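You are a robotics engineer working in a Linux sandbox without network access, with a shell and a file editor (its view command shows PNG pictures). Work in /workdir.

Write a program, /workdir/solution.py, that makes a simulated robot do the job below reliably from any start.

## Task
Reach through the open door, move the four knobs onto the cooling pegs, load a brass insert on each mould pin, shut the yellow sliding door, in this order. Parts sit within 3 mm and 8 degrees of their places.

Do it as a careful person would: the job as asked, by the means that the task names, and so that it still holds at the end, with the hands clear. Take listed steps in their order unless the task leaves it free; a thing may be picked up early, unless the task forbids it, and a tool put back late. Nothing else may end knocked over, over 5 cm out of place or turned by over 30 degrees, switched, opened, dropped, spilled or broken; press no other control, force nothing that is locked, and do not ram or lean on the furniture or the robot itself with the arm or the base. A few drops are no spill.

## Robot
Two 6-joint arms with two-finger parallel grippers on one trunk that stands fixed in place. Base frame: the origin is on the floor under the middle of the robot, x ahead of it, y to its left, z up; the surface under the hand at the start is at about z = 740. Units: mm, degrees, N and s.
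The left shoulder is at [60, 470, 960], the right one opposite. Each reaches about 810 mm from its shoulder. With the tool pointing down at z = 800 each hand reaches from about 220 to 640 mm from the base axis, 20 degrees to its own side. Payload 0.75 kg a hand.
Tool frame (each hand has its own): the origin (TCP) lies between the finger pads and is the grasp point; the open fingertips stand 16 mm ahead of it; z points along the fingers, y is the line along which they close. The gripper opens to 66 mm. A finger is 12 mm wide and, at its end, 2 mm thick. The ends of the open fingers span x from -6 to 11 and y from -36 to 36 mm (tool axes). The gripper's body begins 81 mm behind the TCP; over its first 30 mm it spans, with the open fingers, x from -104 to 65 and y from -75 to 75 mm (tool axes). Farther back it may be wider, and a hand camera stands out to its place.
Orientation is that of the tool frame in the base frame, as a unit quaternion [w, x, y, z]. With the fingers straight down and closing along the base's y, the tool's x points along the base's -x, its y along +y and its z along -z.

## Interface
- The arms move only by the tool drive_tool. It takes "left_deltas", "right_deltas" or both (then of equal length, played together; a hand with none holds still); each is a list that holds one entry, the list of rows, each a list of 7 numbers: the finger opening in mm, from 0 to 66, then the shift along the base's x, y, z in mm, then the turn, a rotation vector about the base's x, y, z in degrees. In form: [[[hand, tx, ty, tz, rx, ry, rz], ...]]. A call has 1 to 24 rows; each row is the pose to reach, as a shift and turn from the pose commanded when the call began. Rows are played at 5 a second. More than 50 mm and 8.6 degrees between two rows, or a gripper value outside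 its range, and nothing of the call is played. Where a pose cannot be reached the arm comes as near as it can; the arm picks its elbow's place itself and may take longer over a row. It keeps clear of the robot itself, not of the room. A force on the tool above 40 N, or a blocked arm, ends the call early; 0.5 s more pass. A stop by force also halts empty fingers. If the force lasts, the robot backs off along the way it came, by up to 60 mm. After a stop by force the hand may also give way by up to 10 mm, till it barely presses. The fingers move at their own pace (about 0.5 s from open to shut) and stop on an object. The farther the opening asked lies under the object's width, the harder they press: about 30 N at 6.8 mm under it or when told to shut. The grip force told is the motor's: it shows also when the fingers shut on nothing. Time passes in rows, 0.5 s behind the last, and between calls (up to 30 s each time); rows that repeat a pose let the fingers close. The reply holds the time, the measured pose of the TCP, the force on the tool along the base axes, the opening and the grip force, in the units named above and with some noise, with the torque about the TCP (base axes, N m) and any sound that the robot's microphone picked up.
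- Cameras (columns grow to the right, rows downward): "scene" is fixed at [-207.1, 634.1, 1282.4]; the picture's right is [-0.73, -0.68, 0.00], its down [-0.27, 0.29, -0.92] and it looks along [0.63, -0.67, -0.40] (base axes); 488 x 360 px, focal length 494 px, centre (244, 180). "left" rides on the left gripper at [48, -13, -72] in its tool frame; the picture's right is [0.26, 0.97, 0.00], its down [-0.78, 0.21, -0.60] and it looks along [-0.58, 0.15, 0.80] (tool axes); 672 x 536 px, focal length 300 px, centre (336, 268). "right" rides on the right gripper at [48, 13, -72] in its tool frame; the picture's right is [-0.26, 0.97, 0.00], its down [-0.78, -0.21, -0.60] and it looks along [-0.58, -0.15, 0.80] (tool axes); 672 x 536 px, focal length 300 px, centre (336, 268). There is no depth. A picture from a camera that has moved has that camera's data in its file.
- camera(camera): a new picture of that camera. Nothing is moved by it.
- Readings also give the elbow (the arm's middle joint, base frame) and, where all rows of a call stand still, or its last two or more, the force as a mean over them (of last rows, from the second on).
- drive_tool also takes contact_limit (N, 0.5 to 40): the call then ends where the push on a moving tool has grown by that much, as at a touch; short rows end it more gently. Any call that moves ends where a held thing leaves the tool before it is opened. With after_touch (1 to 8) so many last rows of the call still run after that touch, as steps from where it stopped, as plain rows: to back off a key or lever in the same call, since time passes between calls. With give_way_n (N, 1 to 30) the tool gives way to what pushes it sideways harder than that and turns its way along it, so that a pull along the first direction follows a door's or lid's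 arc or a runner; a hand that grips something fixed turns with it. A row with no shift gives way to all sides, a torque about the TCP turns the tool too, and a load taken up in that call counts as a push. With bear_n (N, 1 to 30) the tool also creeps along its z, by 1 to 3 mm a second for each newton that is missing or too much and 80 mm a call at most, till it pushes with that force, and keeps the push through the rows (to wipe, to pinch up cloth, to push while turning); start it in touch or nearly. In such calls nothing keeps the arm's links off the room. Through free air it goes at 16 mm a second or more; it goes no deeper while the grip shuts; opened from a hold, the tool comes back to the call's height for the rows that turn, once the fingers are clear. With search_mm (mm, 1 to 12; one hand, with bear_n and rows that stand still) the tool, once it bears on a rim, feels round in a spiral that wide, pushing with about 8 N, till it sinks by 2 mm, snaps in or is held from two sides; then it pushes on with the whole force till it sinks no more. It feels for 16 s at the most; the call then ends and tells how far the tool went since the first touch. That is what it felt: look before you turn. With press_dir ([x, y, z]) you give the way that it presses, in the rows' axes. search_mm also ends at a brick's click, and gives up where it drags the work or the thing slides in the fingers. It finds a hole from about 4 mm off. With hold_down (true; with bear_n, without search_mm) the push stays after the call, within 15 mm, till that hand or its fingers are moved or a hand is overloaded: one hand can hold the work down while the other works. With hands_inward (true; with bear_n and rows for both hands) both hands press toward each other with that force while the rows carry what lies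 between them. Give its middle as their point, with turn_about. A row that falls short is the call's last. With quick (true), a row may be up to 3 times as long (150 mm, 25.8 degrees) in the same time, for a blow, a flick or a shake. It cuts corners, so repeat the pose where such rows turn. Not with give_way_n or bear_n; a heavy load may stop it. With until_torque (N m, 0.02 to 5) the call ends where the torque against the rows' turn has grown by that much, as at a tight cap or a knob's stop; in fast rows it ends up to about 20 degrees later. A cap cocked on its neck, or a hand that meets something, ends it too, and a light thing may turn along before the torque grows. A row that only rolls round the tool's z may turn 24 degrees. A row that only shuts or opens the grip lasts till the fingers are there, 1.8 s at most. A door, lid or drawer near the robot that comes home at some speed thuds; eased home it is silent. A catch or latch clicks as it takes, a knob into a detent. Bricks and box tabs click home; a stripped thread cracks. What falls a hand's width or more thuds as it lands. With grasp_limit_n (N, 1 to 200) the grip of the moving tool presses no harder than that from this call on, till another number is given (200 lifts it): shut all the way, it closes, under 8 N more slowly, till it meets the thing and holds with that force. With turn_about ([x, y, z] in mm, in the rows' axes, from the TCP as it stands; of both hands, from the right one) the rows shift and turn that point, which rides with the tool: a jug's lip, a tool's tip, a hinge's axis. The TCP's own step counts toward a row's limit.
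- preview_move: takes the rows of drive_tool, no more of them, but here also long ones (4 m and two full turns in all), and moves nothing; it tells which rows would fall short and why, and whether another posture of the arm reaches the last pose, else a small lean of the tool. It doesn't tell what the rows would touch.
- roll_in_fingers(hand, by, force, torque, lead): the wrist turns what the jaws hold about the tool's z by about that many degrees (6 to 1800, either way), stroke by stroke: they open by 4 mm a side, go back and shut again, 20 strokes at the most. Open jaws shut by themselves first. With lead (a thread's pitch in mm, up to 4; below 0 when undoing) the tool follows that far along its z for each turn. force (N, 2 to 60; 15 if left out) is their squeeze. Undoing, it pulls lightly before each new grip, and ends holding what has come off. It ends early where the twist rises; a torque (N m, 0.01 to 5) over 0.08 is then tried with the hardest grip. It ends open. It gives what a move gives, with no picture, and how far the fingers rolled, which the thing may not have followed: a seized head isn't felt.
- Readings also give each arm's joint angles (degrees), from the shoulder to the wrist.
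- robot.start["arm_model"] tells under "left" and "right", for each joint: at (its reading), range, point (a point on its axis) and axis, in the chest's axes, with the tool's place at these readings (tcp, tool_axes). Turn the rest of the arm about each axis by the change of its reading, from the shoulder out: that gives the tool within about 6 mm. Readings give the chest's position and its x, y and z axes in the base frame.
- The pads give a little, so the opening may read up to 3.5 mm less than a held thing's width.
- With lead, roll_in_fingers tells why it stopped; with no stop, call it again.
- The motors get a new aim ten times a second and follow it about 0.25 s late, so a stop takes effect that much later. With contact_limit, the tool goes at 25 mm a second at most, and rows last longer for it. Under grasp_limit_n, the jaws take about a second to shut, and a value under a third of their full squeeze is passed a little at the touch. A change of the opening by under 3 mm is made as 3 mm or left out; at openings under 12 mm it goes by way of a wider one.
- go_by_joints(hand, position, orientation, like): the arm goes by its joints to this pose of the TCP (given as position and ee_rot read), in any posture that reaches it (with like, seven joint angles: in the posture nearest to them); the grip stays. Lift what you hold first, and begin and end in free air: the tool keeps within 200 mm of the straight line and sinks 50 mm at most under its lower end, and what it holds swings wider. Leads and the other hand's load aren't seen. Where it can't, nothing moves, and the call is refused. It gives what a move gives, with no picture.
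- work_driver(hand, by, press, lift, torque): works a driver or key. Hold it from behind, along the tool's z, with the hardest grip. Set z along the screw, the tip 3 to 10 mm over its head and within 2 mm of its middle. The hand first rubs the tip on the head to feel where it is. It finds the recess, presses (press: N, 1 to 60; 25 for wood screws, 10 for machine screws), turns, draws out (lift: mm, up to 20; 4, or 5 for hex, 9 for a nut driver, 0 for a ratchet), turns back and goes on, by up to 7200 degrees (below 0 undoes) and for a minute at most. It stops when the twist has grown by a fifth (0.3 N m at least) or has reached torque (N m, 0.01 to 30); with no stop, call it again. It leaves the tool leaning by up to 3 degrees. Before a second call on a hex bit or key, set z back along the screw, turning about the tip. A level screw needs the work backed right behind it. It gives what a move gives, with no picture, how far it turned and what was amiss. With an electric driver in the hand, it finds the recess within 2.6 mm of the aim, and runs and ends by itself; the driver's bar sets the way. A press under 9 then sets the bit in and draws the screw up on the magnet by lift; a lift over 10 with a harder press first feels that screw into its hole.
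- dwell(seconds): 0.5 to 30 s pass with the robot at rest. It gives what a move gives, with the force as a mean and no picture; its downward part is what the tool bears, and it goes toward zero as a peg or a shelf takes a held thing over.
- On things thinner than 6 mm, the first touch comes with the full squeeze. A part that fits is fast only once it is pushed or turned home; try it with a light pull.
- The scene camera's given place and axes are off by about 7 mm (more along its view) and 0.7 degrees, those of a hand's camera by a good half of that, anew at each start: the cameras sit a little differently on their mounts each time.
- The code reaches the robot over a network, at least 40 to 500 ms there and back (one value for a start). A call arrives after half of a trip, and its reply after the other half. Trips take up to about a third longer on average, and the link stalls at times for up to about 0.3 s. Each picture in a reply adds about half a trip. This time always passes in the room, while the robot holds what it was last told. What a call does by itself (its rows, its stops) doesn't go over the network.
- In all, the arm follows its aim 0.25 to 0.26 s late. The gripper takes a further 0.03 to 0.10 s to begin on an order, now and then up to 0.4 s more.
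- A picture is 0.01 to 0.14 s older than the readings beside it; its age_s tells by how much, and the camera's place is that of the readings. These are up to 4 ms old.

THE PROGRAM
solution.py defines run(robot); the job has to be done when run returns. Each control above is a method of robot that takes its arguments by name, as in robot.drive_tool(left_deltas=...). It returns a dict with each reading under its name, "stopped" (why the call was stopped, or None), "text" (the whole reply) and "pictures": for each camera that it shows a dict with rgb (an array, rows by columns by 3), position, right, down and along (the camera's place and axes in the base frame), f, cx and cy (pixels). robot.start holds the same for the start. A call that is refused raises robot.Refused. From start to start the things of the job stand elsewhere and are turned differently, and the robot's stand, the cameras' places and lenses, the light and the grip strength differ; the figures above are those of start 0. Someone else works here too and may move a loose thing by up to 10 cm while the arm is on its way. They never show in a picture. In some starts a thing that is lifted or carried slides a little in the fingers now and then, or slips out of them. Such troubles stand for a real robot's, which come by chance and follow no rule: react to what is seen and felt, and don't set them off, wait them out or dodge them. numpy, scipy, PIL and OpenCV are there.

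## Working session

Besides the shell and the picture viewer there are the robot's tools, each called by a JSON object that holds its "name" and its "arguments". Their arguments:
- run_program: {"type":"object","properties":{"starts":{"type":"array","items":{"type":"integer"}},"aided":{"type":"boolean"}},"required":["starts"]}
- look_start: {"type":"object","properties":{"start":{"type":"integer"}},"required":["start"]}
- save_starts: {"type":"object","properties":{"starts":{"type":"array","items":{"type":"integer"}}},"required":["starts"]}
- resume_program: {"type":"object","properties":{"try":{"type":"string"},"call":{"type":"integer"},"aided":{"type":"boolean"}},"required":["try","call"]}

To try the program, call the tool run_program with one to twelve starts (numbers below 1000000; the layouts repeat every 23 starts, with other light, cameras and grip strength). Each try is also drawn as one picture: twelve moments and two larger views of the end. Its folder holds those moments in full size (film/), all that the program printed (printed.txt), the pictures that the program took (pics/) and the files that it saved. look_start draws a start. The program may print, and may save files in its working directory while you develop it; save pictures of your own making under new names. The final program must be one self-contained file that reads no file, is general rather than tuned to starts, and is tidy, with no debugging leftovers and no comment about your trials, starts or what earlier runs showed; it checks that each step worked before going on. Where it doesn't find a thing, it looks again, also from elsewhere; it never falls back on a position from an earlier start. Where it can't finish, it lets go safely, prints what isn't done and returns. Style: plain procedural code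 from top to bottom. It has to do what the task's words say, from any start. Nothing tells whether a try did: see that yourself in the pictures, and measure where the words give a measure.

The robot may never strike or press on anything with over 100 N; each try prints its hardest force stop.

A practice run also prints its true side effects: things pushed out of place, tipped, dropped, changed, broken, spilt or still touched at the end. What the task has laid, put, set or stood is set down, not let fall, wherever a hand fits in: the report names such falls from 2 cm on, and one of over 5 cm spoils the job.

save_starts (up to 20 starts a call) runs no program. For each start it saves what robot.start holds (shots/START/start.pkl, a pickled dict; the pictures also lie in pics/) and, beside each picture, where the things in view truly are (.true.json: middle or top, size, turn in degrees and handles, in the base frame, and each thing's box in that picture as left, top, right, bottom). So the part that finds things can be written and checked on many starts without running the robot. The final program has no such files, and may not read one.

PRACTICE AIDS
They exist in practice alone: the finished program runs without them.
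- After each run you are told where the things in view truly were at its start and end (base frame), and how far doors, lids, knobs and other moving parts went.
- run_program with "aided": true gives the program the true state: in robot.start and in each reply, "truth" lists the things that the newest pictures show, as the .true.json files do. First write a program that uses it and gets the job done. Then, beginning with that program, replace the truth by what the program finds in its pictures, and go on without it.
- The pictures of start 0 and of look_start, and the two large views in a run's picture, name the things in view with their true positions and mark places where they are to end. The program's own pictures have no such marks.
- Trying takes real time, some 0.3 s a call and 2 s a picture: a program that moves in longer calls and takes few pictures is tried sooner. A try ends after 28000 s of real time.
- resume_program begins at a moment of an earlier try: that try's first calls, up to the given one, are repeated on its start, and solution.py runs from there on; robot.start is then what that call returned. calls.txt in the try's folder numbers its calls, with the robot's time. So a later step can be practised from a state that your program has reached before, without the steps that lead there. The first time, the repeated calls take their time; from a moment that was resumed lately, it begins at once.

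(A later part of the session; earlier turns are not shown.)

```bash
cd /workdir; cat src/p4.py
```

```text
# ---------------------------------------------------------------------------------------------
# Choosing what to do next. A job is its cost, the arm, the part, the attitude of the grip, the
# part's end that is to be the top, and the target (frame and foot) where it is to stand.
# ---------------------------------------------------------------------------------------------
NO_JOB = (np.inf,)


def cheapest(options):
    return min(options, key=lambda option: option[0], default=NO_JOB)


def room_cost(room):
    return (np.maximum(7 - room, 0) / 1.5) ** 2


def pose_costs(world, arm, obstacles, positions, attitudes, gap, rises=(4.0, 18.0, HOVER + 8)):
    """What it costs to come down to each of these poses: infinite where the arm doesn't reach or
    has no room. After setbacks the costs vary by chance, so that other ways are tried."""
    joints = np.array([inverse(arm, positions + rise * UP, attitudes) for rise in rises])
    good = reachable(joints).all(0) & (np.ptp(joints, axis=0).max(-1) < 45)
    room = np.full(good.shape, np.inf)
    for level in joints:
        if good.any():
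            room[good] = np.minimum(room[good], clearance(arm, obstacles, level[good], gap))
            good &= room > max(1.0 - 0.5 * world.setbacks, -2.0)
    costs = posture_cost(joints[0]) + room_cost(room)
    costs += 0.7 * min(world.setbacks, 4) * world.random.random(costs.shape)
    return np.where(good, costs, np.inf)


def attitude_costs(world, arm, obstacles, point, gap, yaws=YAWS):
    """What it costs to bring the fingers down on a point, for each yaw and lean."""
    attitudes = hand_attitude(yaws[:, None], LEANS)
    costs = pose_costs(world, arm, obstacles, point - attitudes @ GRIP_POINT, attitudes, gap)
    return costs + ((LEANS - 12) / 25) ** 2


def stand_costs(world, arm, kind, foot, without=()):
    """The least cost, for each lean, of holding a part that stands at this foot."""
    point = foot + UP * (kind.half + kind.grip_at)
    return attitude_costs(world, arm, solids(world, without), point, kind.opening).min(0)


def at_lean(costs, lean):
    return costs[LEANS == lean].min(initial=np.inf)


def raising_costs(world, kind, foot):
    """For each yaw, the cost of standing up a part that lies at this foot with its top that way."""
    quarter, half = np.sum(LEANS < LEANS[0] + 90), len(YAWS) // 2
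    costs = []
    for arm in world.arms:
        table = attitude_costs(world, arm, solids(world), foot + UP * kind.radius, kind.opening)
        costs += [(table[:, :-quarter] + table.min(0)[quarter:]).min(1),
                  np.roll((table[:, quarter:] + table.min(0)[:-quarter]).min(1), half)]
    costs = np.min(costs, axis=0)
    return np.minimum(costs, np.roll(costs, half)) if kind.reversible else costs


def standing(part):
    return part.axis[2] > 0.9


def lying(part):
    return abs(part.axis[2]) < 0.9


def heading_of(axis):
    return np.degrees(np.arctan2(axis[..., 1], axis[..., 0]))


def grip_point(part, top):
    """Where the fingers take a part of which this end is to be the top."""
    return part.centre + part.kind.grip_at * top + 1.5 * lying(part) * UP


def finger_sets(part):
    """How the fingers can go round a part: extra cost, opening, extra height and how far they can
    be off its middle. In a tight place they open less and take it nearer its top."""
    kind = part.kind
    return [(0.0, kind.opening, 0.0, 2.0),
            *((6.0 + rise, 2 * kind.radius + 9, rise, 1.2) for rise in (4.0, 9.0) if standing(part))]


def grips(world, arm, part):
    """The ways to take a part: cost, attitude, the end that is to be the top, and the lean with
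    which the hand holds it upright. A lying part can also be taken by its ends, to be shifted."""
    if lying(part):
        tilt = 5 * round(angle_between(part.axis, UP) / 5)
        yaws, extra = heading_of(part.axis) + SKEWS, (SKEWS[:, None] / 8) ** 2
        choices = [(end * part.axis, yaws + 90 - 90 * side, end * side * tilt)
                   for end in ((1, -1) if part.kind.reversible else (1,)) for side in (1, -1)]
        choices += [(part.axis, yaws + 90 * side, np.inf) for side in (1, -1)]
    elif standing(part):
        choices, extra = [(part.axis, YAWS, 0)], 0.0
    else:
        choices, extra = [(part.axis, YAWS, np.inf)], 20.0 * (np.abs(LEANS) < 40)
    ring = circle(np.zeros(3), UP, part.kind.radius + 5)
    off_ledges = -unit(ring[floor_under(world, part.centre + ring) > part.centre[2] - 4].sum(0))
    obstacles, ways = solids(world, [part]), []
    for top, yaws, turn in choices:
        costs = np.full((len(yaws), len(LEANS)), np.inf)
        for cost, opening, rise, slack in finger_sets(part):
            if cost < costs.min():
                point = grip_point(part, top) + slack * off_ledges + rise * UP
                costs = np.minimum(costs, cost + attitude_costs(world, arm, obstacles, point, opening, yaws))
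        ways += [(column.min(), hand_attitude(yaws[column.argmin()], lean), top, lean + turn)
                 for lean, column in zip(LEANS, (costs + extra).T) if np.isfinite(column.min())]
    return ways


def seated_on(world, part):
    """The index of the pin that a part sits on as it should, or None."""
    offsets = part.centre - UP * part.kind.half - pin_places(world, part.kind.goal)
    index = int(np.argmin(np.linalg.norm(offsets, axis=1)))
    return index if standing(part) and np.linalg.norm(offsets[index]) < 5.5 else None


def door_aside(world):
    return bool(door_gap(world) < DOOR_TRAVEL / 2)


def behind_door(world, part):
    """Whether a part lies beside the machine where the open door bars the way to it."""
    x, y, _ = in_machine(world, part.centre)
    return x > BOXES["sill"][1][0] - 4 and y > BOXES["bed"][2][1]


def loose_parts(world, kind):
    """The parts that are off their pins and are to be moved while the door stands as it does."""
    return [part for part in parts_of(world, kind)
            if seated_on(world, part) is None and behind_door(world, part) == door_aside(world)]


def parts_near(world, kind, foot, gap):
    """The parts that leave less than this gap to one of a kind that stands at this foot."""
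    return [part for part in world.parts if not among(part, [arm.held for arm in world.arms])
            and np.linalg.norm((part.centre - foot)[:2]) < part.kind.radius + kind.radius + gap]


def open_pins(world, kind):
    """The pins, each as frame and foot, that are free for a part of this kind."""
    return [(kind.goal, foot) for foot in PINS[kind.goal] if not (kind is INSERT and door_aside(world))
            and not parts_near(world, kind, placed(world.state, kind.goal, foot), 5)]


def free_spots(world, kind):
    """Places on the table, each as frame and foot, where a part can be set down for a while."""
    return [("machine", foot) for foot in SPOTS
            if not parts_near(world, kind, placed(world.state, "machine", foot), 24)]


def direct_job(world, kind):
    """The next part that one arm can take straight to a pin, when all are shared out best."""
    parts, pins = loose_parts(world, kind), open_pins(world, kind)
    jobs = [[NO_JOB] * len(pins) for _ in parts]
    for arm in world.arms:
        stands = [stand_costs(world, arm, kind, placed(world.state, *pin)) for pin in pins]
        for row, part in zip(jobs, parts):
            for (cost, attitude, top, lean), k in product(grips(world, arm, part), range(len(pins))):
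                total = cost + at_lean(stands[k], lean) + 0.15 * arm.parked
                row[k] = cheapest([row[k], (total, arm, part, attitude, top, pins[k])])
    costs = np.array([[min(job[0], 40) for job in row] for row in jobs]).reshape(len(parts), len(pins))
    return cheapest(jobs[i][k] for i, k in zip(*linear_sum_assignment(costs)))


def staging_job(world, part):
    """The best way to set a part down on a free spot: upright and within reach of an arm that can
    take it on to a pin or, failing that, in whatever way it can rest."""
    kind = part.kind
    ways = [(arm, *grip) for arm in world.arms for grip in grips(world, arm, part)]
    jobs = [(cost + ROUGH, arm, part, attitude, top, None) for arm, cost, attitude, top, _ in ways]
    pins = open_pins(world, kind) or [(kind.goal, foot) for foot in PINS[kind.goal]]
    gone = [*world.parts, *DOOR_BOXES * door_aside(world)]
    onward = {arm.name: np.min([stand_costs(world, arm, kind, placed(world.state, *pin), gone)
                                for pin in pins], axis=0) for arm in world.arms}
    for spot in free_spots(world, kind) if ways else ():
        stands = {arm.name: stand_costs(world, arm, kind, placed(world.state, *spot)) for arm in world.arms}
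        later = min(np.min(stands[name] + onward[name]) for name in HANDS)
        jobs += [(cost + at_lean(stands[arm.name], lean) + later, arm, part, attitude, top, spot)
                 for arm, cost, attitude, top, lean in ways]
    return cheapest(jobs)


def next_job(world, kind):
    """The next move toward having all parts of a kind on their pins."""
    job = cheapest(staging_job(world, part) for foot in pin_places(world, kind.goal)
                   for part in parts_near(world, kind, foot, 8) if part.kind is not kind)
    if job[0] == np.inf:
        job = direct_job(world, kind)
        if job[0] > DEAR * (1 + world.detours):
            awkward = [job[2]] if job[0] < np.inf else loose_parts(world, kind)
            job = cheapest([job, *(staging_job(world, part) for part in awkward)])
    return job
```

```bash
cd /workdir; cat src/p5.py
```

```text
# ---------------------------------------------------------------------------------------------
# Looking round
# ---------------------------------------------------------------------------------------------
def inspect(world, spot):
    """Take a picture of a point (base frame) from 200 mm or more, with the arm that best can.
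    Returns the view, or None if there is no good one."""
    attitudes = hand_attitude(YAWS[::2, None], np.arange(-10.0, 41.0, 10.0)).reshape(-1, 3, 3)
    choices = []
    for arm, farther in product(world.arms, (0.0, 1.0)):
        positions = spot - attitudes @ (np.array([24.0, 0.0, 135.0]) + farther * np.array([-8, 0, 70]))
        costs = pose_costs(world, arm, solids(world), positions, attitudes, 130.0, (-15.0, 0.0))
        eyes = positions + attitudes @ arm.mount[0]
        costs += ((angle_between(eyes - spot, UP) - 22) / 15) ** 2 + 0.7 * arm.parked + 3 * farther
        hidden = distance_to(solids(world, world.parts, keep_free=False),
                             np.linspace(spot + 25 * UP, eyes, 25)).min(0) < 3
        best = np.argmin(np.where(hidden, np.inf, costs))
        choices.append((np.inf if hidden[best] else costs[best], arm, positions[best], attitudes[best]))
    cost, arm, position, attitude = cheapest(choices)
    if cost == np.inf:
        return None
    arm.opening = 66.0
    travel(world, arm, position, attitude)
    try:
        return look(world, arm)
    except Setback:
        return None


def well_supported(view, frame):
    fitting, shown = view.support[frame]
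    return fitting >= 40 and fitting > 0.55 * shown


def fit_machine(world, views):
    """Find the cameras' mounts and the machine in these views, which take turns between the
    hands. True if the machine fits them."""
    if not all([measure_mount(world, views[k::2]) for k in range(2)]):
        return False
    for view in views:
        measure_attitude(world, view)
    for view in views:
        set_camera(world, view)
    search_frame(world, views, "machine", np.arange(400, 601, 50), np.arange(-250, 251, 50), 50)
    views = [view for view in views if locate(world, view)]
    for view in views:
        study(world, view)
        SEEN(world, view)
    return sum(well_supported(view, "machine") for view in views) >= 2


def find_machine(world):
    """Draw the hands back from the machine and turn them till their pictures show where it is."""
    views = [new_view(arm, world.robot.start["pictures"][arm.name]) for arm in world.arms]
    prior = world.cov
    for x, yaw, lean in ((245, 50, 0), (225, 20, -12), (215, 70, 0), (205, -10, -8), (230, 35, 10)):
        world.state, world.cov, world.parts = np.zeros(len(prior)), prior.copy(), []
        try:
            for arm in world.arms:
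                position, axes = forward(arm, arm.q)
                position[0] = x
                go(world, arm, inverse(arm, position, axes))
                go(world, arm, inverse(arm, position, hand_attitude(-arm.side * yaw, lean)))
            views += [take_view(world, arm) for arm in world.arms]
            if fit_machine(world, views):
                return
        except Setback as trouble:
            print(f"Setback: {trouble}.")
    raise GiveUp("the machine was not found")


def missing(world):
    return [kind for kind in (KNOB, INSERT) if len(parts_of(world, kind)) < 4]


def search(world):
    """Look from place after place till all the parts are known, nearest to the last loss first."""
    spots = [(-160, y, TABLE_Z) for y in (300, 150, 0, -200, 430, -380)]
    spots += [(-10, y, 780) for y in (145, -145)] + [(110, 0, 835), (-270, 150, 740), (-270, -150, 740)]
    spots.insert(0 if among(KNOB, missing(world)) else 4, (0, 0, MOULD_Z))
    if door_aside(world):
        spots = [(x, y, TABLE_Z) for x, y in ((-35, 260), (-10, 400), (80, 280), (-140, 250), (-140, 50))]
    spots = list(placed(world.state, "machine", spots))
    if world.lost_at is not None:
        spots.insert(0, np.append(world.lost_at[:2], floor_under(world, world.lost_at)))
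        spots.sort(key=lambda spot: np.linalg.norm((spot - world.lost_at)[:2]))
    world.searched = True
    for spot in spots:
        if missing(world):
            inspect(world, spot)
            world.knob_lost |= among(KNOB, missing(world))
    if missing(world):
        world.setbacks += 2
        raise Setback(f"not all {missing(world)[0].name}s were found")


def look_again(world, parts):
    """Look at each of these parts anew, and forget those that don't show. Where one lies in the
    room kept for the leaflet, the leaflet must stand farther back."""
    for part in parts:
        part.view, part.distance = None, np.inf
    for part in parts:
        before = part.centre
        if part.view is None:
            inspect(world, part.centre)
        x, y, _ = in_machine(world, part.centre)
        if part.view is None:
            forget(world, part)
        elif y < LEAFLET_ROOM[0][1][1] and np.linalg.norm(part.centre - before) < 5:
            back = x + part.kind.radius + 8 - LEAFLET_ROOM[0][0][0]
            world.leaflet_back = max(world.leaflet_back, min(back, 115.0))


# ---------------------------------------------------------------------------------------------
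# Taking a part and setting it down
# ---------------------------------------------------------------------------------------------
def roomy_grip(world, arm, part, attitude, top):
    """The opening and the grip point, moved a little if that gives the fingers more room."""
    shifts = np.pad(grid(np.linspace(-1, 1, 5), np.linspace(-1, 1, 5)), ((0, 0), (0, 1)))
    choices = []
    for cost, opening, rise, slack in finger_sets(part):
        points = grip_point(part, top) + slack * shifts + rise * UP
        joints = inverse(arm, points - attitude @ GRIP_POINT + 3 * UP, attitude)
        room = clearance(arm, solids(world, [part]), joints, opening)
        costs = cost + room_cost(np.minimum(room, 4.5)) + 1.6 * np.linalg.norm(shifts, axis=1)
        choices.append((costs.min(), opening, points[costs.argmin()]))
    return cheapest(choices)[1:]


def reach_round(world, arm, point, attitude):
    """Bring the open fingers down on a point."""
    glide(world, arm, point - attitude @ GRIP_POINT + 18 * UP, attitude)
    for _ in range(14):
        position, axes = tool_pose(world, arm)
        miss = point - position - axes @ GRIP_POINT
        aside = np.linalg.norm(miss[:2])
        if (aside < 1.3 and abs(miss[2]) < 1.6) or np.linalg.norm(strain(arm)) > 18:
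            break
        nudge(world, arm, np.append(miss[:2], max(miss[2], -7.0 if aside < 3.5 else -1.0)))
    NOTE("at grip", miss)
    if np.linalg.norm(miss) > 4:
        raise Setback("the fingers do not get round the part")


def pick(world, arm, part, attitude, top):
    kind, planned, axis = part.kind, part.centre, part.axis
    arm.opening, point = roomy_grip(world, arm, part, attitude, top)
    travel(world, arm, point - attitude @ GRIP_POINT + HOVER * UP, attitude)
    part.distance = np.inf
    if look(world, arm) is not part.view:
        look_again(world, [part])
        raise Setback(f"the {kind.name} is not where it was")
    sense = np.sign(part.axis @ axis) if kind.reversible else 1.0
    if np.linalg.norm(part.centre - planned) > 6 or angle_between(sense * part.axis, axis) > 12:
        raise Setback(f"the {kind.name} lies otherwise than it seemed")
    if lying(part):
        turn = about(2, np.degrees(np.cross(axis, sense * part.axis)[2]))
        attitude, top = turn @ attitude, turn @ top
    arm.opening, point = roomy_grip(world, arm, part, attitude, top)
    NOTE("grip", arm.opening, point - part.centre)
    reach_round(world, arm, point, attitude)
    look(world, arm)
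    position, axes = tool_pose(world, arm)
    set_fingers(world, arm, 2 * kind.radius + 5)
    set_fingers(world, arm, 0.0)
    NOTE("gap", arm.gap, (part.centre - position) @ axes)
    if not kind.gaps[0] < arm.gap < kind.gaps[1]:
        raise Setback(f"the fingers missed the {kind.name}")
    by_ends = abs(top @ axes[:, 1]) > 0.7
    arm.held = part
    arm.grip = ((part.centre - position) @ axes * [1, 0, 1],
                unit(top @ axes * ([0, 1, 0] if by_ends else [1, 0, 1])))
    carry_along(world, arm)
    lift(world, arm, HOVER)
    look(world, arm)


def held_miss(world, arm, target):
    """The shift that would bring the held part to rest on a target."""
    part = arm.held
    to_middle = part.axis * part.kind.half if standing(part) else UP * resting_height(part.kind, part.axis)
    return placed(world.state, *target) + to_middle - part.centre


def tilted_to(attitudes, held_axis, tilt):
    """These attitudes, each turned by as little as gives the held part this tilt."""
    axes = attitudes @ held_axis
    return rotation(unit(np.cross(UP, axes)) * (tilt - angle_between(axes, UP))[..., None]) @ attitudes


def put_attitude(world, arm, target, tilt):
    """The cost and the attitude of the best way to set the held part down with this tilt. A part
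    is laid down so that it can be stood up next."""
    kind, foot = arm.held.kind, placed(world.state, *target)
    attitudes = hand_attitude(YAWS[:, None], LEANS).reshape(-1, 3, 3)
    errors = np.abs(angle_between(attitudes @ arm.grip[1], UP) - tilt)
    if errors.min() > 10:
        return np.inf, None
    attitudes = tilted_to(attitudes[errors < errors.min() + 1], arm.grip[1], tilt)
    positions = foot + UP * resting_height(kind, attitudes[0] @ arm.grip[1]) - attitudes @ arm.grip[0]
    empty = SimpleNamespace(**{**vars(arm), "held": None})
    costs = pose_costs(world, empty, solids(world), positions, attitudes, arm.gap + RELEASE)
    costs += (angle_between(attitudes[..., 2], -UP) / 40) ** 2
    if 45 < tilt < 135 and costs.min() < np.inf:
        costs += np.interp(heading_of(attitudes @ arm.grip[1]), YAWS,
                           np.minimum(raising_costs(world, kind, foot), 60), period=360)
    return costs.min(), attitudes[costs.argmin()]


def choose_target(world, arm, wanted):
    """Where and how to set the held part down: upright on the wanted target if it can still go
    there, else on another pin or a free spot, else on its side or head. Returns the target, the
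    attitude and the part's tilt."""
    kind = arm.held.kind
    spots = free_spots(world, kind)
    pins = open_pins(world, kind) if kind is world.turn_of else []
    for tilt, targets in ((0.0, pins + spots), (angle_between(postures(kind)[1], UP), spots), (180.0, spots)):
        choices = []
        for target in targets:
            cost, attitude = put_attitude(world, arm, target, tilt)
            cost += 0 if target == wanted else 6 if target in pins else 25
            choices.append((cost, target, attitude, tilt))
        if cheapest(choices)[0] < np.inf:
            return cheapest(choices)[1:]
    raise Setback(f"there is no place for the {kind.name}")


def lower(world, arm, target, pin, unloaded):
    """Lower the held part over a pin of this height till it is down or bears on something, which
    shows as an upward force above the unloaded reading."""
    stalls, lined_up = 0, 0
    for _ in range(40):
        miss = held_miss(world, arm, target) + SKEW(pin)
        height, aside = -miss[2], np.linalg.norm(miss[:2])
        NOTE("lower", miss, stalls, strain(arm), arm.force)
        if height < 1.0 or stalls >= (2 if height < 4 else 4) or arm.force[2] - unloaded > 8:
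            break
        drop = min(3.0 if height > pin - 1 else 4.0, height + 1)
        if height < pin - 4 or not pin:
            miss[:2] = 0
        elif height > pin + 5:
            drop = min(8.0, height - pin - 3)
        elif aside > 0.9 + 0.1 * lined_up and height > pin + 0.5:
            drop, lined_up = height - pin - 3, lined_up + 1
        nudge(world, arm, np.append(miss[:2], -drop))
        stalls = stalls + 1 if drop >= 2 and height + held_miss(world, arm, target)[2] < 0.8 else 0


def seat(world, arm, target, pin):
    """Lower the held part onto its target. Where it stays on the pin's tip, it bears on that
    lightly and circles till it sinks."""
    unloaded = arm.force[2]
    lower(world, arm, target, pin, unloaded)
    if pin and -held_miss(world, arm, target)[2] > pin - 5:
        relax(world, arm)
        play(world, arm, [arm.command] * 3, bear_n=6.0, search_mm=5.0, press_dir=[0.0, 0.0, -1.0])
        arm.command = arm.q.copy()
        NOTE("felt", held_miss(world, arm, target), arm.force)
        lower(world, arm, target, 0.0, unloaded)
    relax(world, arm)


def put(world, arm, wanted):
    part = arm.held
    target, attitude, tilt = choose_target(world, arm, wanted)
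    NOTE("put", target, tilt, attitude[:, 2])
    pin = PIN_HEIGHT.get(target[0], 0.0)

    def above(axes, height):
        rest = resting_height(part.kind, axes @ arm.grip[1])
        return placed(world.state, *target) + UP * (rest + height) - axes @ arm.grip[0]

    travel(world, arm, above(attitude, HOVER + 6), attitude)
    look(world, arm)
    if parts_near(world, part.kind, placed(world.state, *target), 3):
        raise Setback(f"something is in the {part.kind.name}'s place")
    for _ in range(4):
        if abs(angle_between(part.axis, UP) - tilt) > 20:
            raise Setback(f"the {part.kind.name} has turned in the fingers")
        attitude = tilted_to(tool_pose(world, arm)[1], arm.grip[1], tilt)
        glide(world, arm, above(attitude, pin + 13), attitude)
        look(world, arm)
        seat(world, arm, target, pin)
        look(world, arm)
        miss = held_miss(world, arm, target)
        NOTE("down", miss, arm.force)
        if (miss[2] > -5 and np.linalg.norm(miss[:2]) < (5 if pin else 20)
                and abs(angle_between(part.axis, UP) - tilt) < 14):
            break
        lift(world, arm, max(pin + 10 + miss[2], 5.0))
    else:
        raise Setback(f"the {part.kind.name} does not go down")
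    let_go(world, arm)
    world.detours = 0 if pin else world.detours + 1
    if look(world, arm) is not part.view:
        look_again(world, [part])


def let_go(world, arm):
    part, arm.held = arm.held, None
    part.distance = np.inf
    part.axis = min(postures(part.kind), key=lambda axis: angle_between(axis, part.axis))
    set_fingers(world, arm, min(arm.gap + RELEASE, 66.0))
    lift(world, arm, HOVER)


def recover(world, trouble):
    """After a setback: note what was dropped, and bring the working hand up into free air."""
    print(f"Setback: {trouble}.")
    world.setbacks += 1
    for arm in (arm for arm in world.arms if not arm.parked):
        relax(world, arm)
        if arm.held and arm.gap < arm.held.kind.gaps[0]:
            forget(world, arm.held)
            world.knob_lost |= arm.held.kind is KNOB
            arm.held = None
        if arm.held is None:
            set_fingers(world, arm, max(arm.opening, min(max(arm.gap + RELEASE, 34.0), 66.0)))
        position, axes = tool_pose(world, arm)
        rises = np.arange(0.0, 41.0, 10.0)
        room = clearance(arm, solids(world), inverse(arm, position + np.outer(rises, UP), axes), arm.gap)
        rise = rises[np.argmax(np.minimum(room, 10))]
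        if rise:
            with suppress(Setback):
                lift(world, arm, rise)


def all_seated(world, kind):
    return len({seated_on(world, part) for part in parts_of(world, kind)} - {None}) == 4


def confirm(world, kind):
    """Look at the parts of a kind once more; True if each shows on its pin."""
    for part in parts_of(world, kind):
        part.view, part.distance = None, np.inf
    inspect(world, pin_places(world, kind.goal).mean(0))
    look_again(world, [part for part in parts_of(world, kind) if part.view is None])
    return all_seated(world, kind)


def move_parts(world, kind):
    """Bring the four parts of a kind onto their pins, and see that they are there."""
    world.turn_of, world.setbacks, target = kind, 0, None
    for _ in range(80):
        SNAP(world)
        holding = [arm for arm in world.arms if arm.held]
        try:
            if holding:
                put(world, holding[0], target)
                world.setbacks = max(world.setbacks - 2, 0)
            elif abs(door_gap(world) - world.door_goal) > 10:
                move_door(world, world.door_goal)
            elif all_seated(world, kind) and not door_aside(world):
                if confirm(world, kind):
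                    return
            elif missing(world) and not world.searched:
                search(world)
            elif not loose_parts(world, kind):
                world.door_goal = DOOR_WIDE if door_aside(world) else DOOR_AJAR
                world.searched, world.lost_at = False, None
            else:
                job = next_job(world, kind)
                if job[0] == np.inf:
                    look_again(world, loose_parts(world, kind))
                    raise Setback(f"no {kind.name} can be reached")
                _, arm, part, attitude, top, target = job
                NOTE("job", job[0], arm.name, part.kind.name, part.centre, part.axis, target, attitude[:, 2])
                pick(world, arm, part, attitude, top)
        except Setback as trouble:
            recover(world, trouble)
            if world.setbacks > 14:
                break
    raise GiveUp(f"not all {kind.name}s are on their pins")


# ---------------------------------------------------------------------------------------------
# The door
# ---------------------------------------------------------------------------------------------
def door_way(world, goal):
    """The direction in which the door slides to come to this gap."""
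    return np.sign(goal - door_gap(world)) * frame_pose(world.state, "door")[1][:, 1]


def handle_pose(world, axes):
    """Where the TCP is when it holds the handle."""
    return placed(world.state, "door", HANDLE) - axes @ HANDLE_GRIP


def door_job(world, goal):
    """The arm and attitude that can slide the door farthest toward a gap, and how far that is."""
    slides = np.linspace(0, abs(goal - door_gap(world)) + 10, 14)
    moving, fixed = solids(world, ["handle"]), solids(world, DOOR_BOXES)
    jobs = []
    for arm, yaw, lean in product(world.arms, np.arange(-70, 71, 10), np.arange(30, 81, 10)):
        axes = hand_attitude(yaw, lean)
        joints = inverse(arm, handle_pose(world, axes) + np.outer(slides, door_way(world, goal)), axes)
        before = inverse(arm, handle_pose(world, axes) - np.outer([0, 30, 60], axes[:, 2]), axes)
        if reachable(before).all() and clearance(arm, moving, before, 50.0).min() > 7:
            good = reachable(joints) & (clearance(arm, fixed, joints, 50.0) > 15)
            good &= np.abs(np.diff(joints, axis=0, prepend=joints[:1])).max(1) < 30
            count = int(np.cumprod(good).sum())
            if count > 2:
                cost = posture_cost(joints[:count]).max() + (yaw / 45) ** 2 + len(slides) - count
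                cost += 8 * (count < len(slides)) + 0.7 * world.setbacks * world.random.random()
                jobs.append((cost, arm, axes, slides[count - 1] - 10))
    if not jobs:
        raise Setback("the door's handle cannot be reached")
    return cheapest(jobs)[1:]


def push_door(world, arm, goal):
    """Slide the gripped door to this gap or till it goes no farther; ease it home till it clicks."""
    along, sense = door_way(world, goal), np.sign(goal - door_gap(world))
    stalls, world.clicked = 0, False
    for _ in range(40):
        rest, latched = sense * (goal - door_gap(world)), world.clicked
        if rest < 3 or stalls >= 3 or (stalls and -arm.force @ along > 20) or arm.gap < 5:
            break
        to_home = door_gap(world) if sense < 0 else np.inf
        easing = to_home < 35
        step = min(rest, 4.0 - 2 * latched) if easing else min(rest, to_home - 25, 100.0)
        position, axes = tool_pose(world, arm)
        glide(world, arm, position + step * along, axes, pace=2.0 if easing else 8.0)
        gone = (tool_pose(world, arm)[0] - position) @ along
        world.state[frame_slice("door").start + 1] += sense * gone
        stalls = stalls + 1 if gone < 1.0 else 0
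        NOTE("slide", step, gone, door_gap(world), arm.force, arm.gap)
        if easing and latched:
            break
        if not easing:
            relax(world, arm)


def slide_door(world, goal):
    arm, axes, reach = door_job(world, goal)
    NOTE("door", arm.name, axes[:, 2], reach, door_gap(world))
    arm.opening = 50.0
    travel(world, arm, handle_pose(world, axes) - 60 * axes[:, 2], axes)
    look(world, arm)
    try:
        glide(world, arm, handle_pose(world, axes) - 25 * axes[:, 2], axes)
        glide(world, arm, handle_pose(world, axes), axes)
        for _ in range(2):
            nudge(world, arm, handle_pose(world, axes) - tool_pose(world, arm)[0])
        set_fingers(world, arm, 0.0)
        NOTE("handle gap", arm.gap)
        if not HANDLE_RADIUS < arm.gap < 2 * HANDLE_RADIUS + 6:
            raise Setback("the fingers missed the handle")
        push_door(world, arm, np.clip(goal, door_gap(world) - reach, door_gap(world) + reach))
    finally:
        world.cov[frame_slice("door"), frame_slice("door")] += np.diag([0.0, 8.0 ** 2, 0.0])
        relax(world, arm)
        set_fingers(world, arm, 50.0)
        position, axes = tool_pose(world, arm)
        glide(world, arm, position - 60 * axes[:, 2], axes)


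def move_door(world, goal):
    """Slide the door by its handle toward a gap. True if a picture then shows where it stands."""
    slide_door(world, goal)
    view = inspect(world, placed(world.state, "door", (-120.0, 195.6, 760.0)))
    NOTE("door seen", view and view.support, door_gap(world))
    return view is not None and well_supported(view, "door")


def shut_door(world):
    world.setbacks = 0
    for _ in range(8):
        SNAP(world)
        try:
            if move_door(world, DOOR_HOME) and door_gap(world) < 3:
                return
        except Setback as trouble:
            recover(world, trouble)
    raise GiveUp("the door is not shut")


# ---------------------------------------------------------------------------------------------
# The job
# ---------------------------------------------------------------------------------------------
def set_down(world, arm):
    """Put what a hand holds on a free spot or, failing that, straight down."""
    with suppress(Setback):
        put(world, arm, None)
    if arm.held:
        foot = np.append(arm.held.centre[:2], floor_under(world, arm.held.centre))
        with suppress(Setback):
            lower(world, arm, ("machine", in_machine(world, foot)), 0.0, arm.force[2])
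        relax(world, arm)
        let_go(world, arm)


def withdraw(world):
    """Let go of everything and take both hands away."""
    for arm in sorted(world.arms, key=lambda arm: arm.parked):
        for _ in range(3):
            try:
                if arm.held:
                    set_down(world, arm)
                if not arm.parked:
                    park(world, arm)
            except Setback as trouble:
                recover(world, trouble)


def run(robot):
    world = new_world(robot)
    try:
        find_machine(world)
    except GiveUp as trouble:
        print(f"Nothing is done: {trouble}.")
        return
    steps = ["the knobs are not all on the cooling pegs", "the inserts are not all on the mould pins",
             "the door is not shut"]
    try:
        move_parts(world, KNOB)
        steps.pop(0)
        move_parts(world, INSERT)
        move_parts(world, KNOB)
        steps.pop(0)
        shut_door(world)
        steps.pop(0)
    except GiveUp as trouble:
        print(f"Giving up: {trouble}.")
    withdraw(world)
    print("Not done: " + "; ".join(steps) + "." if steps else "Done.")
```

```bash
cd /workdir; sed -n 312,505p src/p1.py
```

```text
    return arm.q + world.state[arm.index:arm.index + 6]


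def tool_pose(world, arm):
    return forward(arm, true_joints(world, arm))


def camera_at(state, view):
    """The camera of a view, with the errors of this state taken out."""
    errors = state[view.arm.index:view.arm.index + 12]
    position, axes = forward(view.arm, view.q + errors[:6])
    return SimpleNamespace(position=position + axes @ (view.arm.mount[0] + errors[6:9]),
                           axes=axes @ rotation(errors[9:]) @ view.arm.mount[1],
                           f=view.f, centre=view.centre, tool=(position, axes))


def slopes(function, x):
    """A function's values at x, and their derivatives."""
    now = function(x)
    return now, np.array([(function(x + 0.01 * d) - now) / 0.01 for d in np.eye(len(x))]).T


def fit_step(misses, estimate, prior, prior_cov, scale):
    """One robust Gauss-Newton step. misses(x) gives errors in units of their spread; those over
    scale count less and less. Returns the new estimate and its covariance."""
    now, slope = slopes(misses, estimate)
    stiffness = np.linalg.inv(prior_cov)
    step = np.zeros(len(estimate))
    for _ in range(6):
        weighted = slope.T / (1 + ((now + slope @ step) / scale) ** 2) ** 2
        cov = np.linalg.inv(weighted @ slope + stiffness)
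        step = cov @ (stiffness @ (prior - estimate) - weighted @ now)
    return estimate + step, cov


# ---------------------------------------------------------------------------------------------
# Distances to the equipment and the parts
# ---------------------------------------------------------------------------------------------
def pin_places(world, frame):
    return placed(world.state, frame, PINS[frame])


def among(thing, things):
    return any(thing is other for other in things)


def part_cone(part, grown=0.0):
    kind = part.kind
    return part.centre, part.axis, kind.half + grown, kind.radius + grown, kind.rings[1][0] + grown


def solids(world, without=(), extra=(), keep_free=True):
    """All that stands about, except the named boxes and the given parts: boxes (axes, middle along
    them, half size) and cones (middle, axis, half height, radius at the foot and at the top)."""
    poses = {frame: frame_pose(world.state, frame) for frame in FRAMES}
    boxes = [(poses[frame], low, high) for name, (frame, low, high, _) in BOXES.items()
             if name not in without] + [((np.zeros(3), np.eye(3)), *DECK)]
    if keep_free:
        boxes += [(poses["machine"], np.add(low, (world.leaflet_back, 0, 0)), high) for low, high in LEAFLET_ROOM]
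    boxes = [(axes, origin @ axes + np.add(high, low) / 2, np.subtract(high, low) / 2)
             for (origin, axes), low, high in boxes]
    cones = [(arm.shoulder - 100 * UP, UP, 120, 70, 70) for arm in world.arms] + list(extra)
    cones += [(foot + UP * height / 2, UP, height / 2, PIN_RADIUS, PIN_RADIUS)
              for frame, height in PIN_HEIGHT.items() if "pins" not in without
              for foot in pin_places(world, frame)]
    if "handle" not in without:
        cones += [(placed(world.state, "door", HANDLE), UP, HANDLE_HALF, HANDLE_RADIUS, HANDLE_RADIUS)]
    cones += [part_cone(part) for part in world.parts
              if not among(part, [*without, *(arm.held for arm in world.arms)])]
    return [[np.array(column, np.float32) for column in zip(*rows)] for rows in (boxes, cones)]


def cone_distances(cones, points):
    """Signed distances of points (coordinate, cone, point) from their cones."""
    centres, directions, heights, feet, tops = (column.T[..., None] for column in cones)
    along = ((points - centres) * directions).sum(0)
    radius = feet + (tops - feet) * np.clip(0.5 + along / (2 * heights), 0, 1)
    side = np.sqrt(np.maximum(np.square(points - centres).sum(0) - along ** 2, 0)) - radius
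    end = np.abs(along) - heights
    return np.hypot(np.maximum(side, 0), np.maximum(end, 0)) + np.minimum(np.maximum(side, end), 0)


def distance_to(obstacles, points):
    """Signed distance from each point to the nearest obstacle."""
    (axes, middles, halves), cones = obstacles
    flat = points.reshape(-1, 3).astype(np.float32).T
    out = np.abs(axes.transpose(2, 0, 1) @ flat - middles.T[..., None]) - halves.T[..., None]
    boxes = np.sqrt(np.square(np.maximum(out, 0)).sum(0)) + np.minimum(out.max(0), 0)
    return np.minimum(boxes.min(0), cone_distances(cones, flat[:, None]).min(0)).reshape(points.shape[:-1])


def in_sight(eye, obstacles, points):
    """Which points no obstacle hides from an eye."""
    (axes, middles, halves), cones = obstacles
    length = np.linalg.norm(eye - points, axis=1)
    toward = unit(eye - points)
    faces = np.multiply.outer([-1, 1], halves - 0.7) + middles
    crossings = (faces[:, :, None] - points @ axes) / (toward @ axes + 1e-9)
    enter, leave = crossings.min(0).max(-1), crossings.max(0).min(-1)
    seen = ~np.any(np.maximum(enter, 2.5) < np.minimum(leave, length), axis=0)
    nearest = np.einsum("cnk,nk->cn", cones[0][:, None] - points, toward)
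    for share in (-1.0, -0.5, 0.0, 0.5, 1.0):
        gone = np.clip(nearest + share * cones[2][:, None], 2.5, length)
        seen &= cone_distances(cones, points.T[:, None] + gone * toward.T[:, None]).min(0) > -0.7
    return seen


def floor_under(world, points):
    """Height of the surface that a part at each of these points would rest on."""
    points = np.asarray(points, float)
    height = np.full(points.shape[:-1], TABLE_Z)
    for name in ("sill", "bed", "runners", "slide", "mould", "cooling", "rack"):
        frame, low, high, _ = BOXES[name]
        origin, axes = frame_pose(world.state, frame)
        local = (points[..., :2] - origin[:2]) @ axes[:2, :2]
        over = np.all((local >= low[:2]) & (local <= high[:2]), axis=-1)
        height = np.where(over, np.maximum(height, high[2]), height)
    return np.where(points[..., 0] < DECK[1][0], DECK[1][2], height)


# ---------------------------------------------------------------------------------------------
# Pictures: outlines and the edges found along them
# ---------------------------------------------------------------------------------------------
def new_view(arm, picture):
    axes = picture_axes(picture) @ arm.mount[1].T
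    q = joints_near(arm, arm.q, np.array(picture["position"]) - axes @ arm.mount[0], axes)
    rgb = np.asarray(picture["rgb"], np.float32)[..., :3]
    return SimpleNamespace(arm=arm, q=q, gap=arm.gap, f=float(picture["f"]),
                           centre=np.array([picture["cx"], picture["cy"]], float),
                           rgb=cv2.GaussianBlur(rgb, (0, 0), 0.7))


def project(camera, points):
    local = (points - camera.position) @ camera.axes
    return camera.centre + camera.f * local[..., :2] / np.maximum(local[..., 2:], 1.0)


def rays_through(camera, pixels):
    flat = (pixels - camera.centre) / camera.f
    return unit(np.concatenate([flat, np.ones(flat.shape[:-1] + (1,))], axis=-1) @ camera.axes.T)


def sample(image, pixels, mode=cv2.INTER_LINEAR):
    """The image's values at pixels of any shape."""
    flat = np.clip(pixels.reshape(-1, 2) - 0.5, -9, 9999).astype(np.float32)
    values = cv2.remap(image, np.resize(flat, (len(flat) // 500 + 1, 500, 2)), None, mode,
                       borderMode=cv2.BORDER_REPLICATE)
    return values.reshape(-1, *image.shape[2:])[:len(flat)].reshape(pixels.shape[:-1] + image.shape[2:])


def finger_points(camera, gap, side, points):
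    position, axes = camera.tool
    return position + ((points + [0, gap / 2, 0]) * [1, side, 1]) @ axes.T


def set_camera(world, view, rim=3):
    """Give the view its camera as now believed, and mark what the fingers leave free."""
    view.camera = camera_at(world.state, view)
    free = np.ones(view.rgb.shape[:2], np.uint8)
    for side, piece in product((-1, 1), FINGER_PIECES):
        corners = project(view.camera, finger_points(view.camera, view.gap, side, piece))
        cv2.fillConvexPoly(free, cv2.convexHull(np.round(corners).astype(np.int32)), 0)
    free[[0, -1]] = free[:, [0, -1]] = 0
    view.free = cv2.erode(free, np.ones((2 * rim + 1, 2 * rim + 1), np.uint8))


def in_picture(view, points):
    ahead = (points - view.camera.position) @ view.camera.axes[:, 2] > 20
    return ahead & (sample(view.free, project(view.camera, points), cv2.INTER_NEAREST) > 0)


def circle(centre, axis, radius, count=40):
    turn = np.linspace(0, 2 * np.pi, count, endpoint=False)
    return centre + radius * np.column_stack([np.cos(turn), np.sin(turn)]) @ across(axis)


def round_outline(camera, corners, count):
    """Points along the outline of a convex body, and the outward normals in the picture."""
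    pixels = project(camera, corners)
    hull = cv2.convexHull(pixels.astype(np.float32), returnPoints=False)[:, 0]
    hull = np.append(hull, hull[0])
    run = np.append(0, np.cumsum(np.linalg.norm(np.diff(pixels[hull], axis=0), axis=1)))
    stops = np.linspace(0, run[-1], count, endpoint=False)
    points = np.column_stack([np.interp(stops, run, corners[hull, k]) for k in range(3)])
    pixels = project(camera, points)
    normals = unit(np.roll(pixels, 1, 0) - np.roll(pixels, -1, 0))[:, ::-1] * [1, -1]
    return points, normals * np.sign(np.sum((pixels - pixels.mean(0)) * normals))


def line_outline(camera, start, end, outward, count):
    """Points along a straight edge, and its normals in the picture on the outward side."""
    points = start + np.outer((np.arange(count) + 0.5) / count, end - start)
    pixels = project(camera, points)
    normals = unit(project(camera, points + unit(end - start)) - pixels)[:, ::-1] * [1, -1]
```

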